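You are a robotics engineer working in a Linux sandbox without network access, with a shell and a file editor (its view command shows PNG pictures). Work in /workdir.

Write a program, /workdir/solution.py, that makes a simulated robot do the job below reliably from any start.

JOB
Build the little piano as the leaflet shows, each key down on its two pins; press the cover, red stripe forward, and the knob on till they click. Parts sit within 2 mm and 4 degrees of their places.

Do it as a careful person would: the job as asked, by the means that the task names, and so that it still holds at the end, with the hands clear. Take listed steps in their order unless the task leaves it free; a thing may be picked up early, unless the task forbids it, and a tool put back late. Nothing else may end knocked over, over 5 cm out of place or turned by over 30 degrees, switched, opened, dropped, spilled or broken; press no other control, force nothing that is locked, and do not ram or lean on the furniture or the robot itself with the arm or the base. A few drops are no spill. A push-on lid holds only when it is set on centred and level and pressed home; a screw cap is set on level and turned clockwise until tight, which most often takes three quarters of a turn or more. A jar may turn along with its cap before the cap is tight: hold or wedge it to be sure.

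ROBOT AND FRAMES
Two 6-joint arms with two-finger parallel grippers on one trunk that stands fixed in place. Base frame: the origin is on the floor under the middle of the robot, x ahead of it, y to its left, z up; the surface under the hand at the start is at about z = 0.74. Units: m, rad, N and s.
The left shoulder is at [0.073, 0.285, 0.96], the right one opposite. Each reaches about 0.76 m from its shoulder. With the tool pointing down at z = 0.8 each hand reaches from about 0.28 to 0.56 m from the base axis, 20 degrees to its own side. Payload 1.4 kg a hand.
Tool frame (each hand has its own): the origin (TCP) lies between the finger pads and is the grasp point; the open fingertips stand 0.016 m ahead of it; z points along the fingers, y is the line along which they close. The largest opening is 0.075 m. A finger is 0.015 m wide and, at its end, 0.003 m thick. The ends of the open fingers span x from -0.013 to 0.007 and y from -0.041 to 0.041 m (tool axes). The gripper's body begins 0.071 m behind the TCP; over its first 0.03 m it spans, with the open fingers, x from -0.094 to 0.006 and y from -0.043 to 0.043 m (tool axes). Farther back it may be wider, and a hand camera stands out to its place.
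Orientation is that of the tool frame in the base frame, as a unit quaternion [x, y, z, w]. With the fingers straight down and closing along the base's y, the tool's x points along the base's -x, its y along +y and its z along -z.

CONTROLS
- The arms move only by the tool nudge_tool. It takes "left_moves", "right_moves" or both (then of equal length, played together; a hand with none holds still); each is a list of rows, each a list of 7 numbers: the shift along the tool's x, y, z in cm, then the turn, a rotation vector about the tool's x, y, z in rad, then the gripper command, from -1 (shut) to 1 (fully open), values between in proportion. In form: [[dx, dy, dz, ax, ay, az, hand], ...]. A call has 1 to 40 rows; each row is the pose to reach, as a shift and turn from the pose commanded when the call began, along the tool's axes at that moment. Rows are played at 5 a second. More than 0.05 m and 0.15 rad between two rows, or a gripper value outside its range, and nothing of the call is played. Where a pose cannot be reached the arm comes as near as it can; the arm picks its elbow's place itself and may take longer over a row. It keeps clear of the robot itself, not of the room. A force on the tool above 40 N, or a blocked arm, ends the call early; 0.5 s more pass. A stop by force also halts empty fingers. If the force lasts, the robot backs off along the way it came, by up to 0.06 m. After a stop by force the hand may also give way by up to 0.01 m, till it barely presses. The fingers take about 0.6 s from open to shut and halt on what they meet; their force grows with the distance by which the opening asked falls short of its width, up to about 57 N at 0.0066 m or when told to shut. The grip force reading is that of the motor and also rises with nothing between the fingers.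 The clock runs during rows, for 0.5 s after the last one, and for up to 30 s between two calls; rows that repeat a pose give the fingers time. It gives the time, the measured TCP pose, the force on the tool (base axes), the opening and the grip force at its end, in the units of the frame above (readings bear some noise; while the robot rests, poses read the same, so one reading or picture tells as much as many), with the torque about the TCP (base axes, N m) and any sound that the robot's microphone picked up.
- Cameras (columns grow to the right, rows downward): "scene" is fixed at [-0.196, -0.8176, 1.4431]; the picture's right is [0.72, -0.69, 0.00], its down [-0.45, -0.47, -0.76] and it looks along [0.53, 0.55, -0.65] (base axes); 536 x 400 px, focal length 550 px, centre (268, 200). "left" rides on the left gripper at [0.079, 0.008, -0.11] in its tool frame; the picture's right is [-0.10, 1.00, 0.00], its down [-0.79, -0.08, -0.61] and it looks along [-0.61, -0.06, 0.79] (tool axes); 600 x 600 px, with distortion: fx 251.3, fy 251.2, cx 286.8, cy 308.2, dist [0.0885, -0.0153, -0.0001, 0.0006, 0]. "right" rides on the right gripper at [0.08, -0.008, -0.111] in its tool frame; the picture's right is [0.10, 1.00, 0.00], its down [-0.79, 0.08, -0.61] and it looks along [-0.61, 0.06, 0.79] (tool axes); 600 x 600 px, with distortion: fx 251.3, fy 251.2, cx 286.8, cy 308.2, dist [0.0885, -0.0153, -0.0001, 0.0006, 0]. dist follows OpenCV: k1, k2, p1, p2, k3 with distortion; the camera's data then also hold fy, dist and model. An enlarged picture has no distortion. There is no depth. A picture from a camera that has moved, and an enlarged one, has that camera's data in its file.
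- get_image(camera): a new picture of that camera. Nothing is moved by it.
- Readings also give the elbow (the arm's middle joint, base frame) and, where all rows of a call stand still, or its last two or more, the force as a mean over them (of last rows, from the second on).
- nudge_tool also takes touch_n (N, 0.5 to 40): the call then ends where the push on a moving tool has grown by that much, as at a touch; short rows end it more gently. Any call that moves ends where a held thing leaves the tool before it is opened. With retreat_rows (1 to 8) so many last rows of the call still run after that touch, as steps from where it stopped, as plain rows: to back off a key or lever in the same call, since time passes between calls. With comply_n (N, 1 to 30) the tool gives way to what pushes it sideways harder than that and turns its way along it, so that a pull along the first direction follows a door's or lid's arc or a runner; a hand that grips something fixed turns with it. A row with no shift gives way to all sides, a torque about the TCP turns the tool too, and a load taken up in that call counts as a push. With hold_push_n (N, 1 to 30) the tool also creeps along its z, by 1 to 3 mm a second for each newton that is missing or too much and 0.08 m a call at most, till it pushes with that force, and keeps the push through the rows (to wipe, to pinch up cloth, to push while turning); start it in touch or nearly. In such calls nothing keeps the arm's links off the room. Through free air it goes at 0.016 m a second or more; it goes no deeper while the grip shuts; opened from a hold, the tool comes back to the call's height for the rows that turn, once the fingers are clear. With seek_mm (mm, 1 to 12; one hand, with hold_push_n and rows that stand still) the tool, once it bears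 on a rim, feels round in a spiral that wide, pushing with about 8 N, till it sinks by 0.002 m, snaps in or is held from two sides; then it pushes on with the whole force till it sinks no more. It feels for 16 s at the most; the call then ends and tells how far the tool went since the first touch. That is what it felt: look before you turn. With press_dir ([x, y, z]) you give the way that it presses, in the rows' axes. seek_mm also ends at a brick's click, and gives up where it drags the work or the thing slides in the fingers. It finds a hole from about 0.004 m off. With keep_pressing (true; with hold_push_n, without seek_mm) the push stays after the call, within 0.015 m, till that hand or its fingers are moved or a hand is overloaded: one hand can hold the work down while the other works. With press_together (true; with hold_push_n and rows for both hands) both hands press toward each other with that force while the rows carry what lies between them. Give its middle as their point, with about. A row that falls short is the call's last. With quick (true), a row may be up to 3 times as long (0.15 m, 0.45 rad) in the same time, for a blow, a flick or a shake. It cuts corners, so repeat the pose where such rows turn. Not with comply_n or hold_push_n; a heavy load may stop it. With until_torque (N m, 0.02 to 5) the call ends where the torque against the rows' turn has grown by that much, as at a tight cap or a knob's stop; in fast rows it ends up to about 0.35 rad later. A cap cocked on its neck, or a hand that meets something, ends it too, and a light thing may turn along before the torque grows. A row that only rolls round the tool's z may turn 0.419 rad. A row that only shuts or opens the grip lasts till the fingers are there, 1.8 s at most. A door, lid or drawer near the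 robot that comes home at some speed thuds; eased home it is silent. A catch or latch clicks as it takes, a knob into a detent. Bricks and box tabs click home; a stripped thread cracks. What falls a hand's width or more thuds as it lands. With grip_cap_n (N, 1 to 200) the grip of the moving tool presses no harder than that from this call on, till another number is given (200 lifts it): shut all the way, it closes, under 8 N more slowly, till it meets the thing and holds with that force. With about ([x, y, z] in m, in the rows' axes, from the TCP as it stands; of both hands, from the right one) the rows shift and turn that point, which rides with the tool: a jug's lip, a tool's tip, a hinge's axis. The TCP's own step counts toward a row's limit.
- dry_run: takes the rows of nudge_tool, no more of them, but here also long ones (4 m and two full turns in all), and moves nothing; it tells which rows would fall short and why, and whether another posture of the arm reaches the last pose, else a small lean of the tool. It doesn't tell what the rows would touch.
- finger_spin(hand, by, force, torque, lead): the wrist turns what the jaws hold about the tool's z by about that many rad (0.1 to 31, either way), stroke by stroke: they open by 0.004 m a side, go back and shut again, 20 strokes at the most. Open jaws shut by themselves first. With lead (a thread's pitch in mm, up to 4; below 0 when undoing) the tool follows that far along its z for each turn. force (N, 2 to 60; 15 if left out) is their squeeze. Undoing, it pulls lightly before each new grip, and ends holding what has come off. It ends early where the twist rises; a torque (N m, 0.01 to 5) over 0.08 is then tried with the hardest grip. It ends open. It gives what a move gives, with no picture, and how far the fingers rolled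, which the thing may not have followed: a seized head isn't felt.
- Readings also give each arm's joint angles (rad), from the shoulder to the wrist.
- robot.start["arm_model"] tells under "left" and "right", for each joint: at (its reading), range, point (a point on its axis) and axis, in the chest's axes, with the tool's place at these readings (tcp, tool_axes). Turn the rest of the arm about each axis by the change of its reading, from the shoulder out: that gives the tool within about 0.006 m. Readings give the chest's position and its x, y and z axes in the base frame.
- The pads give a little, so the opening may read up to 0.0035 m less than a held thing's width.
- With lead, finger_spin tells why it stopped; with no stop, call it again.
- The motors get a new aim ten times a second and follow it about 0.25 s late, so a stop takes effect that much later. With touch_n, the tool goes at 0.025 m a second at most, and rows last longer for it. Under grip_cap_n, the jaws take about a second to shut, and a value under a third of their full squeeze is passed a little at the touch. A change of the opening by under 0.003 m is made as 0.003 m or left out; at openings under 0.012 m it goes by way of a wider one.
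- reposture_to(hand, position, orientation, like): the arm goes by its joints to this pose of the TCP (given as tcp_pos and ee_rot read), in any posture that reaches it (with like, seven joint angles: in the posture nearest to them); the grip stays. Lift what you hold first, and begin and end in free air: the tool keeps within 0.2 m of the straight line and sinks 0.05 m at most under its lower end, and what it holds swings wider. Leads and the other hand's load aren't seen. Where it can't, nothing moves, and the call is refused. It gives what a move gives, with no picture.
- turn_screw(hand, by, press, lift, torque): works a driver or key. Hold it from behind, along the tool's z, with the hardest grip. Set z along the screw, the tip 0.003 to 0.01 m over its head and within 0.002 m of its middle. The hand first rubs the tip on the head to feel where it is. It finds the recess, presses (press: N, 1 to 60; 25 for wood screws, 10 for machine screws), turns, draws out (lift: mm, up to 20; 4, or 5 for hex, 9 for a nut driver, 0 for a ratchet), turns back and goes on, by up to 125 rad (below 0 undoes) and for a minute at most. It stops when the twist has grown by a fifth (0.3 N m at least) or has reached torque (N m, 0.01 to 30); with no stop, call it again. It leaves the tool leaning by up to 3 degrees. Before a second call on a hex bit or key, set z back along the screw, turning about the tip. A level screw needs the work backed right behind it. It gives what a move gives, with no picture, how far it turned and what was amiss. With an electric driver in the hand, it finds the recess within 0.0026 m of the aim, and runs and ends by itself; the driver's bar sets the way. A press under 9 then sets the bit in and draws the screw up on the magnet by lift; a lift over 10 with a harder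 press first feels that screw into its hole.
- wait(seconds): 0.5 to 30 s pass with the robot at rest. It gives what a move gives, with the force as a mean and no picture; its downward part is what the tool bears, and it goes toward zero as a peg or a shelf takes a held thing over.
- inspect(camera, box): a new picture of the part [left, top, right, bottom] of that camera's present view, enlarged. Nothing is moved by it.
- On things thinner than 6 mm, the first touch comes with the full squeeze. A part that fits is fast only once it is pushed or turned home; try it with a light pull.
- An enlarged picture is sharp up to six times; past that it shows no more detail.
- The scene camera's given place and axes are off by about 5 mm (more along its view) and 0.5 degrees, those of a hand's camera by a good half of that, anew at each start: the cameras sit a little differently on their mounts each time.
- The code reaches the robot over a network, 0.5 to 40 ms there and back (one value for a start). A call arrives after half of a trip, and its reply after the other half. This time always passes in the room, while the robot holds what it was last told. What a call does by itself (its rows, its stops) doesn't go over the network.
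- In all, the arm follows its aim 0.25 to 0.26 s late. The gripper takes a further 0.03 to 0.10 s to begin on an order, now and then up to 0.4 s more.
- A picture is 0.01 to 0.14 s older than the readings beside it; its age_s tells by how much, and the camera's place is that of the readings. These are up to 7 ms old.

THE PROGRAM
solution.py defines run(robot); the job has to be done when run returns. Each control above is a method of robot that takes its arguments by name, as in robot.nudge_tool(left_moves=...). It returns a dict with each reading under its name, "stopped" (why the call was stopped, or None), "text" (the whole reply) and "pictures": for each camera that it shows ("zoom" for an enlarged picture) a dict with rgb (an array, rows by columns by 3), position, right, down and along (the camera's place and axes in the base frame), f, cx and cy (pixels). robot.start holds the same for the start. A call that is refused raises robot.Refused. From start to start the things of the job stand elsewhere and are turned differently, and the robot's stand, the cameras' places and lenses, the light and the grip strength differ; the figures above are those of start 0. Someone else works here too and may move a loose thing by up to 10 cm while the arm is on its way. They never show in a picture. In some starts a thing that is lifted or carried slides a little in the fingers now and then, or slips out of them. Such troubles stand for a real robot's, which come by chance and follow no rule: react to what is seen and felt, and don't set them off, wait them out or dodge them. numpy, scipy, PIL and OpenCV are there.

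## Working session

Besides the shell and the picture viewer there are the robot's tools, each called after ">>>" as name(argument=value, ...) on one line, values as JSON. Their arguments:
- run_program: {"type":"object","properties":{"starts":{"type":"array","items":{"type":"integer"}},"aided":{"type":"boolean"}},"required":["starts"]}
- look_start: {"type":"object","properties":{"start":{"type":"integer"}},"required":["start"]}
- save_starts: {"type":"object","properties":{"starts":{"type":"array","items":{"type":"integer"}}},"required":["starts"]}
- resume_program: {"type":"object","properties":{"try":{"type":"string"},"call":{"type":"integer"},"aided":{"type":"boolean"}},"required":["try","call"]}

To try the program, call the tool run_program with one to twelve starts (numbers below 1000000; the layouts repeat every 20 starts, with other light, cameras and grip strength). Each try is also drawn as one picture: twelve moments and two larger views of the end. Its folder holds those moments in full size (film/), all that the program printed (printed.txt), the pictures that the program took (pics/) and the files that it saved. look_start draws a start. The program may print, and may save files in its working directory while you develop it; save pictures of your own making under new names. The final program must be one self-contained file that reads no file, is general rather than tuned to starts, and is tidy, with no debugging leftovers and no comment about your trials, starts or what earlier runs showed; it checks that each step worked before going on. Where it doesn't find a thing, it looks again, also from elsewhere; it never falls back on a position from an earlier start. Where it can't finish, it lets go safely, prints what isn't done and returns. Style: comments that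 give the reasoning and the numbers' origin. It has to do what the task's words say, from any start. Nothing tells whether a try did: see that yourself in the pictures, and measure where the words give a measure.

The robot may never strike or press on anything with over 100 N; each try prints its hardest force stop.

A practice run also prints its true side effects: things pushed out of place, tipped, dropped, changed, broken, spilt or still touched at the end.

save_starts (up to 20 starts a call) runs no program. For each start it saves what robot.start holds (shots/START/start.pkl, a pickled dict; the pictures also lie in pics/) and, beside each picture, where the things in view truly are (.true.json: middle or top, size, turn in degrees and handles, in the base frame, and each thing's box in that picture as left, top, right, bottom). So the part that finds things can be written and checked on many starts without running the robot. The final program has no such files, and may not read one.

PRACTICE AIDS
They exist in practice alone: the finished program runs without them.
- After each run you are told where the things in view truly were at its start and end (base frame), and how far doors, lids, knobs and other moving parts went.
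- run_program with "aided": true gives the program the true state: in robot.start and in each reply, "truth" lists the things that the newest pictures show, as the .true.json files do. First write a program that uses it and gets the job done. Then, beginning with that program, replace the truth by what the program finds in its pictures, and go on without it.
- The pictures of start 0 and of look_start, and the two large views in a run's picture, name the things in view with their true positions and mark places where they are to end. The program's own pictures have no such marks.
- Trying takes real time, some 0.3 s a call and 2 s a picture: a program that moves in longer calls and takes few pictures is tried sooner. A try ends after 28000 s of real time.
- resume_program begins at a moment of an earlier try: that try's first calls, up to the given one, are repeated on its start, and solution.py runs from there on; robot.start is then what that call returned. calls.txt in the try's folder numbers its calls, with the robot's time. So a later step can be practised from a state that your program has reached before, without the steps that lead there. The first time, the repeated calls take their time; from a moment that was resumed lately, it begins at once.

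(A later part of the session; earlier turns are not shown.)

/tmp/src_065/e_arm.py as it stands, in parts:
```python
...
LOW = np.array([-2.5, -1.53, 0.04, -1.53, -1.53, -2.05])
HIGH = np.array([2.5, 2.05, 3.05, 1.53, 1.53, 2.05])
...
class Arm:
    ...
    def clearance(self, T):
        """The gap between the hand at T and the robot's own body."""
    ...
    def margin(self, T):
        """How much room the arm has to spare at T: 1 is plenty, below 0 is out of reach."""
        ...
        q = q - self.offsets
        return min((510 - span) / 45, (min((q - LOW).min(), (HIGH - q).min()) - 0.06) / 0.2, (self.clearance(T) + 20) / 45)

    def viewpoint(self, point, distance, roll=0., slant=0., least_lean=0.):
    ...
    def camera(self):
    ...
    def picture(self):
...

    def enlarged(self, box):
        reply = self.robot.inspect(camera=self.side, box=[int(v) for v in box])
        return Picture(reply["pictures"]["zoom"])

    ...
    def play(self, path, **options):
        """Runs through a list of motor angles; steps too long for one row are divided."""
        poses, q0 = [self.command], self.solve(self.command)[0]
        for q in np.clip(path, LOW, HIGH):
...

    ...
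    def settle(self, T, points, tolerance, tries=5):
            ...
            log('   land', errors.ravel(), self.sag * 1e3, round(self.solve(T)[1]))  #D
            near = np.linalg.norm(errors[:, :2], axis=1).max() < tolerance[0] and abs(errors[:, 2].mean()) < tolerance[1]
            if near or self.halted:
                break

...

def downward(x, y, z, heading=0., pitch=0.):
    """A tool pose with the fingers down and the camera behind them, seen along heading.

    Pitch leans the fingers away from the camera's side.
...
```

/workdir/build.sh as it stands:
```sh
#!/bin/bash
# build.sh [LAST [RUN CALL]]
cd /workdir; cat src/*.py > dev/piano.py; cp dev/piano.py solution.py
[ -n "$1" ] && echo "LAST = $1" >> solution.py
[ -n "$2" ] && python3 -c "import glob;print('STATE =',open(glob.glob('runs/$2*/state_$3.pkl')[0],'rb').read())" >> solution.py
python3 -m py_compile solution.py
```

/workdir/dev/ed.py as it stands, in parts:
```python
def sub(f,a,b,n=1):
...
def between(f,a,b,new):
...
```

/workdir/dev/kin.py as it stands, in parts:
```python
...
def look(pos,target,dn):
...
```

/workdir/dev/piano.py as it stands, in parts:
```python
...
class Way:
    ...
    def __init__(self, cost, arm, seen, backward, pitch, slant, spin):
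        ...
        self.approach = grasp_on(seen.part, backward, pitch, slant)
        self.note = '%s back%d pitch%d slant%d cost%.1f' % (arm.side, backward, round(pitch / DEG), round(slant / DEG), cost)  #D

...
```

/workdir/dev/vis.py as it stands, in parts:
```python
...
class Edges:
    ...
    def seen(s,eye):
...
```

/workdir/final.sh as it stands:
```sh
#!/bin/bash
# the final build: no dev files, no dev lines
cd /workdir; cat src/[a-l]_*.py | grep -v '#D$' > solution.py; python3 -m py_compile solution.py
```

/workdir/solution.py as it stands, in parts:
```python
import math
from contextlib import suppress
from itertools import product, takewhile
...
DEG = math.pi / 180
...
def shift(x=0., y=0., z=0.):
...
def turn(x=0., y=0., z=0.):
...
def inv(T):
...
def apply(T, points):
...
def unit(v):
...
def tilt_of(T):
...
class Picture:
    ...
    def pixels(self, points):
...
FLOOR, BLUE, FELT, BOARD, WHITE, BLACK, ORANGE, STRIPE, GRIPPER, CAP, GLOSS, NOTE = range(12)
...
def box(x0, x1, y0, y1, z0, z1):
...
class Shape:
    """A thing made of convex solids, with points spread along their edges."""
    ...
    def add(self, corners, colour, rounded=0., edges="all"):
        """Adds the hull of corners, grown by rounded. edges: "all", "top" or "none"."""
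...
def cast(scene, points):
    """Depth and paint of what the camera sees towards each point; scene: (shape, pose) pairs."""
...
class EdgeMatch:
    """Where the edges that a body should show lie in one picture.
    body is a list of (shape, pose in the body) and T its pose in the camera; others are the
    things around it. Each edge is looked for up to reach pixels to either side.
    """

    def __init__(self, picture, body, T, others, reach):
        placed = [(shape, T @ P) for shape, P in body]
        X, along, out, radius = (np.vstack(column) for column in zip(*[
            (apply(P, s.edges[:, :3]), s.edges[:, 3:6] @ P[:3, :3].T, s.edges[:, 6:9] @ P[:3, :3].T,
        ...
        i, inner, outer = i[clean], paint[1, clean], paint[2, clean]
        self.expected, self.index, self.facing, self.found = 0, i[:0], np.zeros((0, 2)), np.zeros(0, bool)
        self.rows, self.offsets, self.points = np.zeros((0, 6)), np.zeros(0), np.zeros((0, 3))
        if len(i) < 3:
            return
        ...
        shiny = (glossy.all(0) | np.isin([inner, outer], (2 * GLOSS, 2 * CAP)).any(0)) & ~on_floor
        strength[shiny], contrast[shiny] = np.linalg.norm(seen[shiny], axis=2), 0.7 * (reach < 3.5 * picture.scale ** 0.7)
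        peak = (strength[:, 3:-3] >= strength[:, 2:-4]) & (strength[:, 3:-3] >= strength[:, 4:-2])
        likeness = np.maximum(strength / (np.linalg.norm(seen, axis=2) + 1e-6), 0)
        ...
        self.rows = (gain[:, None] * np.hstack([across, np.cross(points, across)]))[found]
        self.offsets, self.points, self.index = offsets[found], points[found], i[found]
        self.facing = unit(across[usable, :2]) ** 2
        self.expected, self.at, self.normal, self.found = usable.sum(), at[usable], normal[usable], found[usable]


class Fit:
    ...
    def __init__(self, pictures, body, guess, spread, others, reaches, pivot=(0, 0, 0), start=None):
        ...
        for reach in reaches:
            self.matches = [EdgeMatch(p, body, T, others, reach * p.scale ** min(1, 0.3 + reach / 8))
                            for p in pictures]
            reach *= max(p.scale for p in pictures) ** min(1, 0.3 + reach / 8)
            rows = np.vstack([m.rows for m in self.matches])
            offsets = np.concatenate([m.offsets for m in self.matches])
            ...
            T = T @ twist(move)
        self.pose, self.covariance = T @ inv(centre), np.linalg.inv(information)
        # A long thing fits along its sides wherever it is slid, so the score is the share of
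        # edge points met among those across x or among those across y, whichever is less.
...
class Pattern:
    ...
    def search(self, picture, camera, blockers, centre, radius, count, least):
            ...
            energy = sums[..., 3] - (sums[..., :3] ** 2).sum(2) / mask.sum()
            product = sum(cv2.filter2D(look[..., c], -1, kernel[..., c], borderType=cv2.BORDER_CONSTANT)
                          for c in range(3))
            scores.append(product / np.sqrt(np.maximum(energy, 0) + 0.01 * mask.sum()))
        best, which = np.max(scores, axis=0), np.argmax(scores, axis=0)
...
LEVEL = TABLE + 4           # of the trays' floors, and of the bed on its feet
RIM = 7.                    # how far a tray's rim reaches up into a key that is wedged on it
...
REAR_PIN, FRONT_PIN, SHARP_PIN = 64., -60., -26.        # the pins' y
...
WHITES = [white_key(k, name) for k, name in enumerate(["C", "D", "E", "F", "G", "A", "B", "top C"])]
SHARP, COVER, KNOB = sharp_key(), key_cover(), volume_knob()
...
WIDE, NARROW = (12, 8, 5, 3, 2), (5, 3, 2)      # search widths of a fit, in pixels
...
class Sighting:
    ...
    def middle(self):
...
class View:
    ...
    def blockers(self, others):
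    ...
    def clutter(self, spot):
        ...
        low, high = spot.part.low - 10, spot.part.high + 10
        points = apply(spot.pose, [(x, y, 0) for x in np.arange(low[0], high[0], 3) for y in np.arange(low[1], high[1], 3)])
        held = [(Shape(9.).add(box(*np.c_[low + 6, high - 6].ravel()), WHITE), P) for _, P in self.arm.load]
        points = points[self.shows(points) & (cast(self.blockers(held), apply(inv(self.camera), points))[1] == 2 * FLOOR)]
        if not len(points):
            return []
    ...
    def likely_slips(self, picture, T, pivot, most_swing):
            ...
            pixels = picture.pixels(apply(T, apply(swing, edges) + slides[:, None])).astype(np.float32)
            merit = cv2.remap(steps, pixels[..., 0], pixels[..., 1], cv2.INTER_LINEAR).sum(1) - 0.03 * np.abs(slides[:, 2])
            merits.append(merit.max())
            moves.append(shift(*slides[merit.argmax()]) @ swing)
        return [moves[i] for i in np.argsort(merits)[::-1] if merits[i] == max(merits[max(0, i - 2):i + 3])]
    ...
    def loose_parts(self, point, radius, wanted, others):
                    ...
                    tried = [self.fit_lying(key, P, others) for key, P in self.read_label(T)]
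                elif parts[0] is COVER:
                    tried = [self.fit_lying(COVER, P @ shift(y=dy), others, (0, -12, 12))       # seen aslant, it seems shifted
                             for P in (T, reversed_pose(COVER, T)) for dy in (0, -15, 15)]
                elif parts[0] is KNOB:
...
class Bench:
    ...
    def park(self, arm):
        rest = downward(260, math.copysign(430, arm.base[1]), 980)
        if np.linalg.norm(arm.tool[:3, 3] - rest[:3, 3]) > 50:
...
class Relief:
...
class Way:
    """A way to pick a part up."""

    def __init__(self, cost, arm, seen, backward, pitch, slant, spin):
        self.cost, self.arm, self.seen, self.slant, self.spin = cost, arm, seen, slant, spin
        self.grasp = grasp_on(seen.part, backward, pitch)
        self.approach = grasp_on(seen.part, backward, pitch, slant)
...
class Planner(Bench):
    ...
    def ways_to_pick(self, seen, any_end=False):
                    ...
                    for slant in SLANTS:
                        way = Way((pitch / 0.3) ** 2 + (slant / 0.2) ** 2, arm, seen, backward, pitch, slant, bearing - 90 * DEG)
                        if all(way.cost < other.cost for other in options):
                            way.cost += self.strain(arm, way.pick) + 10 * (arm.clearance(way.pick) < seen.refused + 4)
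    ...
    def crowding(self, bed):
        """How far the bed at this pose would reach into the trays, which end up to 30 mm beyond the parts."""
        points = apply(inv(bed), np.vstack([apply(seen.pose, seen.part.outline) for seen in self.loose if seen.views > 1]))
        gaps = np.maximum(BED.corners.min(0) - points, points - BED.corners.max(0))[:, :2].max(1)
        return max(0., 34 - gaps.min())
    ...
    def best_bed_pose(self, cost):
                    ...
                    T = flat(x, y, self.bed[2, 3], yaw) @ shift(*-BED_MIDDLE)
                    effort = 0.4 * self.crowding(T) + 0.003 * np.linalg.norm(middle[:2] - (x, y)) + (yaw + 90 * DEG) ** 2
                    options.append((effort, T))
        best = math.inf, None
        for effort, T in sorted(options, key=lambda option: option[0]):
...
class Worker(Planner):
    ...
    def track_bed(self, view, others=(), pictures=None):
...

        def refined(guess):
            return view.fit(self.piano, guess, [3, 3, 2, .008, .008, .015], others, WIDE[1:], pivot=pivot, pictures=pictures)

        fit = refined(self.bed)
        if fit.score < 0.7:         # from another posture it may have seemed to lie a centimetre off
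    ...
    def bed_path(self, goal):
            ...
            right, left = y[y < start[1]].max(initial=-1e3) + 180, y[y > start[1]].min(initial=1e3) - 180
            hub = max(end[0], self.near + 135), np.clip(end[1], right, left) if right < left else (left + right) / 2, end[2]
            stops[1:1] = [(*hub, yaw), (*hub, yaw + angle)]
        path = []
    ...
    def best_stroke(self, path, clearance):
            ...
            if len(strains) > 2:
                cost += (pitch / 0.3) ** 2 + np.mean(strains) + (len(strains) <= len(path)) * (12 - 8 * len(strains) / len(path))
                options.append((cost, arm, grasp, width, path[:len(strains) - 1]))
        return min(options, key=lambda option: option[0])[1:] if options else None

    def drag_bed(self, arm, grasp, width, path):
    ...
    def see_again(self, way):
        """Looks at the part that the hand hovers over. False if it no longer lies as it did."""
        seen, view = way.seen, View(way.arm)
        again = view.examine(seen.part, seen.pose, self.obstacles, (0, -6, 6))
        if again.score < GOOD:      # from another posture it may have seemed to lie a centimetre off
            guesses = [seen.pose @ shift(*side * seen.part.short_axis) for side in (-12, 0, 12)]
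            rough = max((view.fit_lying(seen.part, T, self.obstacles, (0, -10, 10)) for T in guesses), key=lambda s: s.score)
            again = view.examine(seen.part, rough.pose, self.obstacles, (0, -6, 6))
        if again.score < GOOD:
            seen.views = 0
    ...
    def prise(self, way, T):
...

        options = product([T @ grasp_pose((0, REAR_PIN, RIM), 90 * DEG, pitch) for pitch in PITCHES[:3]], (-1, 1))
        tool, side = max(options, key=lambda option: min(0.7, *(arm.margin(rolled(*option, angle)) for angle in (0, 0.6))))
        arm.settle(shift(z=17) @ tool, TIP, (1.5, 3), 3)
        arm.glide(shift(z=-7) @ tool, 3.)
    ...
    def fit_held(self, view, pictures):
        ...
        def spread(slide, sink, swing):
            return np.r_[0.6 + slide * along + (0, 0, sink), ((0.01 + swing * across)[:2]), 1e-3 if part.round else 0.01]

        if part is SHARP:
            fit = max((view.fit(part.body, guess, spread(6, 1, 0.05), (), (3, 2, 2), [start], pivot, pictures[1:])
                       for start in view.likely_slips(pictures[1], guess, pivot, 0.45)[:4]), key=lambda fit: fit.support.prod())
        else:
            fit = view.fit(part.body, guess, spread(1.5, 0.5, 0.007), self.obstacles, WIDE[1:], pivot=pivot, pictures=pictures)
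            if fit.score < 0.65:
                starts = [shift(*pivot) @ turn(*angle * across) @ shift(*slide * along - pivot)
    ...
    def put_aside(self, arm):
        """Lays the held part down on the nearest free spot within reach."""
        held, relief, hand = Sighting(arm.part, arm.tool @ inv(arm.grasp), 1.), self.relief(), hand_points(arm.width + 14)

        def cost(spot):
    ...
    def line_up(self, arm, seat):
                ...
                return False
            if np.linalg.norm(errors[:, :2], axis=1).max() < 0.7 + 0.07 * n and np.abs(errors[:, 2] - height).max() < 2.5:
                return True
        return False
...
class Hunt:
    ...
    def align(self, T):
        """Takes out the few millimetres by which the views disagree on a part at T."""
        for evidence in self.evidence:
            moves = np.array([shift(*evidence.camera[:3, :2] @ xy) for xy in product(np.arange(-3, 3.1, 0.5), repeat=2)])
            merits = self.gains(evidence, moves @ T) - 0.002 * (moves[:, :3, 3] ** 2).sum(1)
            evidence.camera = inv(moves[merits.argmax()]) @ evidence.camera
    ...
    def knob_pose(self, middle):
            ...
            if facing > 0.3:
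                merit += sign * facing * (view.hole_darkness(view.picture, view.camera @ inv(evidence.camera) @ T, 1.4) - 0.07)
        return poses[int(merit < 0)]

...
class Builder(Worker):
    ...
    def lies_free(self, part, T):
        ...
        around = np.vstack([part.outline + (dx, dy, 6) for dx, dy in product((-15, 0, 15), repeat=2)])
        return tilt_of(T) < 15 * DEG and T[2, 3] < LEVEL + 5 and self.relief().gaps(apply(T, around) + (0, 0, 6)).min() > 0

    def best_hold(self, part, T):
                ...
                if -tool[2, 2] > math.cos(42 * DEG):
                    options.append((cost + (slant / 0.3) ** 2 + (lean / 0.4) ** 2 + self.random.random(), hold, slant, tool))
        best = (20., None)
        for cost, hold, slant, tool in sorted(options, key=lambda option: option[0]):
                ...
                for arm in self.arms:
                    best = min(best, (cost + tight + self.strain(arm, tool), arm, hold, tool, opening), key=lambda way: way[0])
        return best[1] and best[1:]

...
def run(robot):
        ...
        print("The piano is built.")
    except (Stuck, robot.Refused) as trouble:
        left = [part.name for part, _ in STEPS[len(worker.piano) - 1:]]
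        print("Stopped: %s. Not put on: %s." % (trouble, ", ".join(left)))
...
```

```bash
cd /workdir/dev; cat > /tmp/tidy.py <<'E'
from ed import *
sub('a_geom','import math\n','''"""Builds the little piano: eight white keys, five sharps, the cover and the knob, in the leaflet's order.

The pins catch a hole within about 1.5 mm, while the arms' readings are several degrees off. So:

1. Both arms look at the key bed from six sides, which gives each joint's error (Bench.calibrate).
2. The parts are found on the trays by their outlines and labels (Bench.take_stock), and the bed
   is slid to face the robot where both arms reach it (Worker.place_bed).
3. Each part is gripped, then measured against the bed in one picture and moved until its holes
   are over their pins, and let down (Worker.fetch). A fingertip feels whether a key is down;
   the cover and the knob are pressed till they click (Worker.seat_part).
4. A part that has been moved or has fallen is sought again and set upright (Builder.find_again).
"""

import math
''')
# c_fit
sub('c_fit','''        self.expected, self.index, self.facing, self.found = 0, i[:0], np.zeros((0, 2)), np.zeros(0, bool)
        self.rows, self.offsets, self.points = np.zeros((0, 6)), np.zeros(0), np.zeros((0, 3))
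''','''        self.rows, self.offsets = np.zeros((0, 6)), np.zeros(0)
        self.facing, self.found = np.zeros((0, 2)), np.zeros(0, bool)
''')
sub('c_fit','''    things around it. Each edge is looked for up to reach pixels to either side.
''','''    things around it. Each edge is looked for up to reach pixels to either side.

    For each edge point that is found, offsets tells how many pixels it lies off, and rows how that
    changes as the body moves. For each one that ought to show, facing tells how much it looks
    along the body's x and y, and found whether it was.
''')
sub('c_fit','''        strength[shiny], contrast[shiny] = np.linalg.norm(seen[shiny], axis=2), 0.7 * (reach < 3.5 * picture.scale ** 0.7)
''','''        strength[shiny] = np.linalg.norm(seen[shiny], axis=2)
        contrast[shiny] = 0.7 * (reach < 3.5 * picture.scale ** 0.7)
''')
sub('c_fit','''        self.offsets, self.points, self.index = offsets[found], points[found], i[found]
        self.facing = unit(across[usable, :2]) ** 2
        self.expected, self.at, self.normal, self.found = usable.sum(), at[usable], normal[usable], found[usable]
''','''        self.offsets, self.facing, self.found = offsets[found], unit(across[usable, :2]) ** 2, found[usable]
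        self.at, self.normal, self.points, self.expected = at[usable], normal[usable], points[found], usable.sum()  #D
''')
sub('c_fit','''        self.pose, self.covariance = T @ inv(centre), np.linalg.inv(information)
''','''        self.pose = T @ inv(centre)
''')
sub('c_fit','''            self.matches = [EdgeMatch(p, body, T, others, reach * p.scale ** min(1, 0.3 + reach / 8))
                            for p in pictures]
''','''            matches = [EdgeMatch(p, body, T, others, reach * p.scale ** min(1, 0.3 + reach / 8)) for p in pictures]
            self.matches = matches  #D
''')
for _ in range(4): sub('c_fit','for m in self.matches','for m in matches')
sub('c_fit','''            product = sum(cv2.filter2D(look[..., c], -1, kernel[..., c], borderType=cv2.BORDER_CONSTANT)
                          for c in range(3))
            scores.append(product / np''','''            overlap = sum(cv2.filter2D(look[..., c], -1, kernel[..., c], borderType=cv2.BORDER_CONSTANT)
                          for c in range(3))
            scores.append(overlap / np''')
# e_arm
sub('e_arm','''        return min((510 - span) / 45, (min((q - LOW).min(), (HIGH - q).min()) - 0.06) / 0.2, (self.clearance(T) + 20) / 45)
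''','''        to_stop = min((q - LOW).min(), (HIGH - q).min())
        # The arm is straight at a span of 516 mm; 0.06 rad are kept for the joints' sag and dead band.
        return min((510 - span) / 45, (to_stop - 0.06) / 0.2, (self.clearance(T) + 20) / 45)
''')
sub('e_arm','''            near = np.linalg.norm(errors[:, :2], axis=1).max() < tolerance[0] and abs(errors[:, 2].mean()) < tolerance[1]
            if near or self.halted:
''','''            aside, above = np.linalg.norm(errors[:, :2], axis=1).max(), errors[:, 2].mean()
            if self.halted or aside < tolerance[0] and abs(above) < tolerance[1]:
''')
sub('e_arm','''    def enlarged(self, box):
        reply = self.robot.inspect(camera=self.side, box=[int(v) for v in box])''','''    def enlarged(self, window):
        reply = self.robot.inspect(camera=self.side, box=[int(v) for v in window])''')
sub('e_arm','''        """Runs through a list of motor angles; steps too long for one row are divided."""
''','''        """Runs through a list of motor angles; steps are divided to keep within a row's 50 mm and 0.15 rad."""
''')
between('e_arm','\n\ndef downward(',None,'\n\n')
sub('g_bench','rest = downward(260, math.copysign(430, arm.base[1]), 980)','rest = shift(260, math.copysign(430, arm.base[1]), 980) @ turn(y=math.pi)       # high and to its own side')
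# f_look
sub('f_look','''        points = apply(spot.pose, [(x, y, 0) for x in np.arange(low[0], high[0], 3) for y in np.arange(low[1], high[1], 3)])
        held = [(Shape(9.).add(box(*np.c_[low + 6, high - 6].ravel()), WHITE), P) for _, P in self.arm.load]
        points = points[self.shows(points) & (cast(self.blockers(held), apply(inv(self.camera), points))[1] == 2 * FLOOR)]
''','''        points = apply(spot.pose, list(product(np.arange(low[0], high[0], 3), np.arange(low[1], high[1], 3), [0])))
        held = [(Shape(9.).add(box(*np.c_[low + 6, high - 6].ravel()), WHITE), P) for _, P in self.arm.load]
        unhidden = cast(self.blockers(held), apply(inv(self.camera), points))[1] == 2 * FLOOR
        points = points[self.shows(points) & unhidden]
''')
sub('f_look','''            merit = cv2.remap(steps, pixels[..., 0], pixels[..., 1], cv2.INTER_LINEAR).sum(1) - 0.03 * np.abs(slides[:, 2])
''','''            merit = cv2.remap(steps, pixels[..., 0], pixels[..., 1], cv2.INTER_LINEAR).sum(1)
            merit = merit - 0.03 * np.abs(slides[:, 2])
''')
sub('f_look','''                elif parts[0] is COVER:
                    tried = [self.fit_lying(COVER, P @ shift(y=dy), others, (0, -12, 12))       # seen aslant, it seems shifted
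''','''                elif parts[0] is COVER:     # seen aslant, it seems shifted
                    tried = [self.fit_lying(COVER, P @ shift(y=dy), others, (0, -12, 12))
''')
# h_plan
sub('h_plan','''                        way = Way((pitch / 0.3) ** 2 + (slant / 0.2) ** 2, arm, seen, backward, pitch, slant, bearing - 90 * DEG)
''','''                        way = Way(arm, seen, backward, pitch, slant, bearing - 90 * DEG)
''')
sub('h_plan','''    """A way to pick a part up."""

    def __init__(self, cost, arm, seen, backward, pitch, slant, spin):
        self.cost, self.arm, self.seen, self.slant, self.spin = cost, arm, seen, slant, spin
''','''    """A way to pick a part up. The more the hand leans, the more it costs."""

    def __init__(self, arm, seen, backward, pitch, slant, spin):
        self.arm, self.seen, self.slant, self.spin = arm, seen, slant, spin
        self.cost = (pitch / 0.3) ** 2 + (slant / 0.2) ** 2
''')
sub('h_plan','round(slant / DEG), cost)  #D','round(slant / DEG), self.cost)  #D')
sub('h_plan','''        points = apply(inv(bed), np.vstack([apply(seen.pose, seen.part.outline) for seen in self.loose if seen.views > 1]))
''','''        points = np.vstack([apply(seen.pose, seen.part.outline) for seen in self.loose if seen.views > 1])
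        points = apply(inv(bed), points)
''')
sub('h_plan','''                    effort = 0.4 * self.crowding(T) + 0.003 * np.linalg.norm(middle[:2] - (x, y)) + (yaw + 90 * DEG) ** 2
                    options.append((effort, T))
''','''                    distance = np.linalg.norm(middle[:2] - (x, y))
                    options.append((0.4 * self.crowding(T) + 0.003 * distance + (yaw + 90 * DEG) ** 2, T))
''')
# i_work
sub('i_work','''        def refined(guess):
            return view.fit(self.piano, guess, [3, 3, 2, .008, .008, .015], others, WIDE[1:], pivot=pivot, pictures=pictures)
''','''        def refined(guess):
            spread = [3, 3, 2, .008, .008, .015]
            return view.fit(self.piano, guess, spread, others, WIDE[1:], pivot=pivot, pictures=pictures)
''')
sub('i_work','''            hub = max(end[0], self.near + 135), np.clip(end[1], right, left) if right < left else (left + right) / 2, end[2]
''','''            between = np.clip(end[1], right, left) if right < left else (left + right) / 2
            hub = max(end[0], self.near + 135), between, end[2]
''')
sub('i_work','''                cost += (pitch / 0.3) ** 2 + np.mean(strains) + (len(strains) <= len(path)) * (12 - 8 * len(strains) / len(path))
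''','''                cost += (pitch / 0.3) ** 2 + np.mean(strains)
                if len(strains) <= len(path):       # a further stroke will be needed
                    cost += 12 - 8 * len(strains) / len(path)
''')
sub('i_work','''            rough = max((view.fit_lying(seen.part, T, self.obstacles, (0, -10, 10)) for T in guesses), key=lambda s: s.score)
''','''            rough = max((view.fit_lying(seen.part, T, self.obstacles, (0, -10, 10)) for T in guesses),
                        key=lambda tried: tried.score)
''')
sub('i_work','''        seen, view = way.seen, View(way.arm)
        pictures = [view.close_up(apply(seen.pose, seen.part.shape.corners))]
        starts = view.likely_slips(pictures[0], seen.pose, SHARP.middle, 0.01)[:1] if seen.part is SHARP else [np.eye(4)]
        spread = np.r_[1.5 + 2.5 * seen.part.long_axis[:2], 1.5, .005, .005, 1e-3 if seen.part.round else .01]
        fit = view.fit(seen.part.body, seen.pose, spread, self.obstacles, WIDE[1:] if seen.part in WHITES else NARROW, starts, seen.part.middle, pictures)
''','''        seen, part, view = way.seen, way.seen.part, View(way.arm)
        pictures = [view.close_up(apply(seen.pose, part.shape.corners))]
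        starts = view.likely_slips(pictures[0], seen.pose, part.middle, 0.01)[:1] if part is SHARP else [np.eye(4)]
        spread = np.r_[1.5 + 2.5 * part.long_axis[:2], 1.5, .005, .005, 1e-3 if part.round else .01]
        reaches = WIDE[1:] if part in WHITES else NARROW
        fit = view.fit(part.body, seen.pose, spread, self.obstacles, reaches, starts, part.middle, pictures)
''')
sub('i_work','''        options = product([T @ grasp_pose((0, REAR_PIN, RIM), 90 * DEG, pitch) for pitch in PITCHES[:3]], (-1, 1))
        tool, side = max(options, key=lambda option: min(0.7, *(arm.margin(rolled(*option, angle)) for angle in (0, 0.6))))
''','''        def room(option):
            return min(0.7, *(arm.margin(rolled(*option, angle)) for angle in (0, 0.6)))

        tools = [T @ grasp_pose((0, REAR_PIN, RIM), 90 * DEG, pitch) for pitch in PITCHES[:3]]
        tool, side = max(product(tools, (-1, 1)), key=room)
''')
sub('i_work','''            return np.r_[0.6 + slide * along + (0, 0, sink), ((0.01 + swing * across)[:2]), 1e-3 if part.round else 0.01]

        if part is SHARP:
            fit = max((view.fit(part.body, guess, spread(6, 1, 0.05), (), (3, 2, 2), [start], pivot, pictures[1:])
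                       for start in view.likely_slips(pictures[1], guess, pivot, 0.45)[:4]), key=lambda fit: fit.support.prod())
        else:
            fit = view.fit(part.body, guess, spread(1.5, 0.5, 0.007), self.obstacles, WIDE[1:], pivot=pivot, pictures=pictures)
''','''            return np.r_[0.6 + slide * along + (0, 0, sink), 0.01 + swing * across[:2], 1e-3 if part.round else 0.01]

        if part is SHARP:
            fits = [view.fit(part.body, guess, spread(6, 1, 0.05), (), (3, 2, 2), [start], pivot, pictures[1:])
                    for start in view.likely_slips(pictures[1], guess, pivot, 0.45)[:4]]
            fit = max(fits, key=lambda fit: fit.support.prod())
        else:
            fit = view.fit(part.body, guess, spread(1.5, 0.5, 0.007), self.obstacles, WIDE[1:],
                           pivot=pivot, pictures=pictures)
''')
sub('i_work','''        held, relief, hand = Sighting(arm.part, arm.tool @ inv(arm.grasp), 1.), self.relief(), hand_points(arm.width + 14)
''','''        held = Sighting(arm.part, arm.tool @ inv(arm.grasp), 1.)
        relief, hand = self.relief(), hand_points(arm.width + 14)
''')
sub('i_work','''            if np.linalg.norm(errors[:, :2], axis=1).max() < 0.7 + 0.07 * n and np.abs(errors[:, 2] - height).max() < 2.5:
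''','''            aside, above = np.linalg.norm(errors[:, :2], axis=1).max(), np.abs(errors[:, 2] - height).max()
            if aside < 0.7 + 0.07 * n and above < 2.5:
''')
# j_fallen
sub('j_fallen','''        for evidence in self.evidence:
            moves = np.array([shift(*evidence.camera[:3, :2] @ xy) for xy in product(np.arange(-3, 3.1, 0.5), repeat=2)])
''','''        ticks = np.arange(-3, 3.1, 0.5)
        for evidence in self.evidence:
            moves = np.array([shift(*evidence.camera[:3, :2] @ xy) for xy in product(ticks, ticks)])
''')
sub('j_fallen','''                merit += sign * facing * (view.hole_darkness(view.picture, view.camera @ inv(evidence.camera) @ T, 1.4) - 0.07)
''','''                darkness = view.hole_darkness(view.picture, view.camera @ inv(evidence.camera) @ T, 1.4)
                merit += sign * facing * (darkness - 0.07)
''')
# k_build
sub('k_build','''        return tilt_of(T) < 15 * DEG and T[2, 3] < LEVEL + 5 and self.relief().gaps(apply(T, around) + (0, 0, 6)).min() > 0
''','''        on_floor = tilt_of(T) < 15 * DEG and T[2, 3] < LEVEL + 5
        return on_floor and self.relief().gaps(apply(T, around) + (0, 0, 6)).min() > 0
''')
sub('k_build','''                    options.append((cost + (slant / 0.3) ** 2 + (lean / 0.4) ** 2 + self.random.random(), hold, slant, tool))
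''','''                    askew = (slant / 0.3) ** 2 + (lean / 0.4) ** 2
                    options.append((cost + askew + self.random.random(), hold, slant, tool))
''')
sub('k_build','''                    best = min(best, (cost + tight + self.strain(arm, tool), arm, hold, tool, opening), key=lambda way: way[0])
''','''                    way = cost + tight + self.strain(arm, tool), arm, hold, tool, opening
                    best = min(best, way, key=lambda way: way[0])
''')
sub('l_run','''    except (Stuck, robot.Refused) as trouble:
''','''    except Exception as trouble:        # whatever it is, the hands still have to let go safely
''')
E
python3 /tmp/tidy.py; cd ..; ./final.sh; python3 dev/unused.py;  awk 'length>120{print FNR": "$0}' solution.py; tail -5 src/e_arm.py | cat -A | cut -c1-80; wc solution.py; grep -n -B3 '^# -----' solution.py | head -120
```

```text
top unused run
attr unused expected [242, 298]
attr unused index [242, 296]
attr unused covariance [328]
shadow search product
shadow enlarged box
undefined set()
276:         strength[shiny], contrast[shiny] = np.linalg.norm(seen[shiny], axis=2), 0.7 * (reach < 3.5 * picture.scale ** 0.7)
610:         return min((510 - span) / 45, (min((q - LOW).min(), (HIGH - q).min()) - 0.06) / 0.2, (self.clearance(T) + 20) / 45)
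717:             near = np.linalg.norm(errors[:, :2], axis=1).max() < tolerance[0] and abs(errors[:, 2].mean()) < tolerance[1]
923:         points = apply(spot.pose, [(x, y, 0) for x in np.arange(low[0], high[0], 3) for y in np.arange(low[1], high[1], 3)])
925:         points = points[self.shows(points) & (cast(self.blockers(held), apply(inv(self.camera), points))[1] == 2 * FLOOR)]
945:             merit = cv2.remap(steps, pixels[..., 0], pixels[..., 1], cv2.INTER_LINEAR).sum(1) - 0.03 * np.abs(slides[:, 2])
977:                     tried = [self.fit_lying(COVER, P @ shift(y=dy), others, (0, -12, 12))       # seen aslant, it seems shifted
1297:                         way = Way((pitch / 0.3) ** 2 + (slant / 0.2) ** 2, arm, seen, backward, pitch, slant, bearing - 90 * DEG)
1360:         points = apply(inv(bed), np.vstack([apply(seen.pose, seen.part.outline) for seen in self.loose if seen.views > 1]))
1386:                     effort = 0.4 * self.crowding(T) + 0.003 * np.linalg.norm(middle[:2] - (x, y)) + (yaw + 90 * DEG) ** 2
1427:             return view.fit(self.piano, guess, [3, 3, 2, .008, .008, .015], others, WIDE[1:], pivot=pivot, pictures=pictures)
1447:             hub = max(end[0], self.near + 135), np.clip(end[1], right, left) if right < left else (left + right) / 2, end[2]
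1467:                 cost += (pitch / 0.3) ** 2 + np.mean(strains) + (len(strains) <= len(path)) * (12 - 8 * len(strains) / len(path))
1519:             rough = max((view.fit_lying(seen.part, T, self.obstacles, (0, -10, 10)) for T in guesses), key=lambda s: s.score)
1536:         starts = view.likely_slips(pictures[0], seen.pose, SHARP.middle, 0.01)[:1] if seen.part is SHARP else [np.eye(4)]
1538:         fit = view.fit(seen.part.body, seen.pose, spread, self.obstacles, WIDE[1:] if seen.part in WHITES else NARROW, starts, seen.part.middle, pictures)
1613:         tool, side = max(options, key=lambda option: min(0.7, *(arm.margin(rolled(*option, angle)) for angle in (0, 0.6))))
1633:             return np.r_[0.6 + slide * along + (0, 0, sink), ((0.01 + swing * across)[:2]), 1e-3 if part.round else 0.01]
1637:                        for start in view.likely_slips(pictures[1], guess, pivot, 0.45)[:4]), key=lambda fit: fit.support.prod())
1639:             fit = view.fit(part.body, guess, spread(1.5, 0.5, 0.007), self.obstacles, WIDE[1:], pivot=pivot, pictures=pictures)
1671:         held, relief, hand = Sighting(arm.part, arm.tool @ inv(arm.grasp), 1.), self.relief(), hand_points(arm.width + 14)
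1733:             if np.linalg.norm(errors[:, :2], axis=1).max() < 0.7 + 0.07 * n and np.abs(errors[:, 2] - height).max() < 2.5:
1957:             moves = np.array([shift(*evidence.camera[:3, :2] @ xy) for xy in product(np.arange(-3, 3.1, 0.5), repeat=2)])
1986:                 merit += sign * facing * (view.hole_darkness(view.picture, view.camera @ inv(evidence.camera) @ T, 1.4) - 0.07)
2111:         return tilt_of(T) < 15 * DEG and T[2, 3] < LEVEL + 5 and self.relief().gaps(apply(T, around) + (0, 0, 6)).min() > 0
2124:                     options.append((cost + (slant / 0.3) ** 2 + (lean / 0.4) ** 2 + self.random.random(), hold, slant, tool))
2135:                     best = min(best, (cost + tight + self.strain(arm, tool), arm, hold, tool, opening), key=lambda way: way[0])
    Pitch leans the fingers away from the camera's side.$
    """$
    return flat(x, y, z, heading) @ turn(y=math.pi) @ turn(y=-pitch)$
$
$
  2318  15277 120015 solution.py
8-from scipy.spatial import ConvexHull, cKDTree
9-from scipy.spatial.transform import Rotation
10-
11:# ----------------------------------------------------------------------------------------
12-# Poses: 4 x 4 matrices, millimetres and radians
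13:# ----------------------------------------------------------------------------------------
--
71-    return A @ twist(t * untwist(inv(A) @ B))
72-
73-
74:# ----------------------------------------------------------------------------------------
75-# Pictures
76:# ----------------------------------------------------------------------------------------
--
106-                         borderMode=cv2.BORDER_REPLICATE)
107-
108-
109:# ----------------------------------------------------------------------------------------
110-# Finding the pose of a known shape from its edges
111:# ----------------------------------------------------------------------------------------
--
394-        return places
395-
396-
397:# ----------------------------------------------------------------------------------------
398-# The things. Their measures were taken from close-ups with the hand cameras.
399:# ----------------------------------------------------------------------------------------
--
520-         + [(COVER, shift(-0.3, 72, CHEEK_TOP)), (KNOB, shift(-117.5, -17.3, CHEEK_TOP))])
521-
522-
523:# ----------------------------------------------------------------------------------------
524-# The arms
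525:# ----------------------------------------------------------------------------------------
--
767-    return flat(x, y, z, heading) @ turn(y=math.pi) @ turn(y=-pitch)
768-
769-
770:# ----------------------------------------------------------------------------------------
771-# Looking
772:# ----------------------------------------------------------------------------------------
--
991-        return found
992-
993-
994:# ----------------------------------------------------------------------------------------
995-# Learning the robot's errors and where things lie
996:# ----------------------------------------------------------------------------------------
--
1188-        self.near = min(apply(self.bed, BED.corners)[:, 0].min(), points[:, 0].min() - 25)
1189-        self.far = max([x + 180] + [seen.middle[0] + 45 for seen in self.loose])
1190-
1191:# ----------------------------------------------------------------------------------------
1192-# Choosing grasps, and a place for the bed
1193:# ----------------------------------------------------------------------------------------
--
1392-        return best
1393-
1394-
1395:# ----------------------------------------------------------------------------------------
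1396-# Handling
1397:# ----------------------------------------------------------------------------------------
--
1846-        return False
1847-
1848-
1849:# ----------------------------------------------------------------------------------------
1850-# Finding a part that has fallen and may lie any way up, on anything
1851:# ----------------------------------------------------------------------------------------
--
2030-        return max(tried, key=lambda t: t[0])
2031-
2032-
2033:# ----------------------------------------------------------------------------------------
2034-# Bringing a fallen part back, and the job as a whole
2035:# ----------------------------------------------------------------------------------------Traceback (most recent call last):
  File "/tmp/tidy.py", line 1, in <module>
    from ed import *
ModuleNotFoundError: No module named 'ed'
```

```bash
cd /workdir/dev; PYTHONPATH=. python3 /tmp/tidy.py; cd ..; echo >> src/g_bench.py; ./final.sh; python3 dev/unused.py;  awk 'length>120{print FNR": "$0}' solution.py; wc solution.py; grep -n -A3 '^# -----' solution.py | grep -c . ; python3 -c "
import math;print(264+math.hypot(245,60.1))"; python3 -c "import solution"
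```

```text
top unused run
undefined set()
  2350  15516 121367 solution.py
76
516.2637706845753
```

```bash
cd /workdir; ./build.sh; tail -3 solution.py; cp -r src /tmp/src_066
```

```text
        worker.withdraw()
    finally:
        pickle.dump(KEPT, open('kept.pkl', 'wb'))
```

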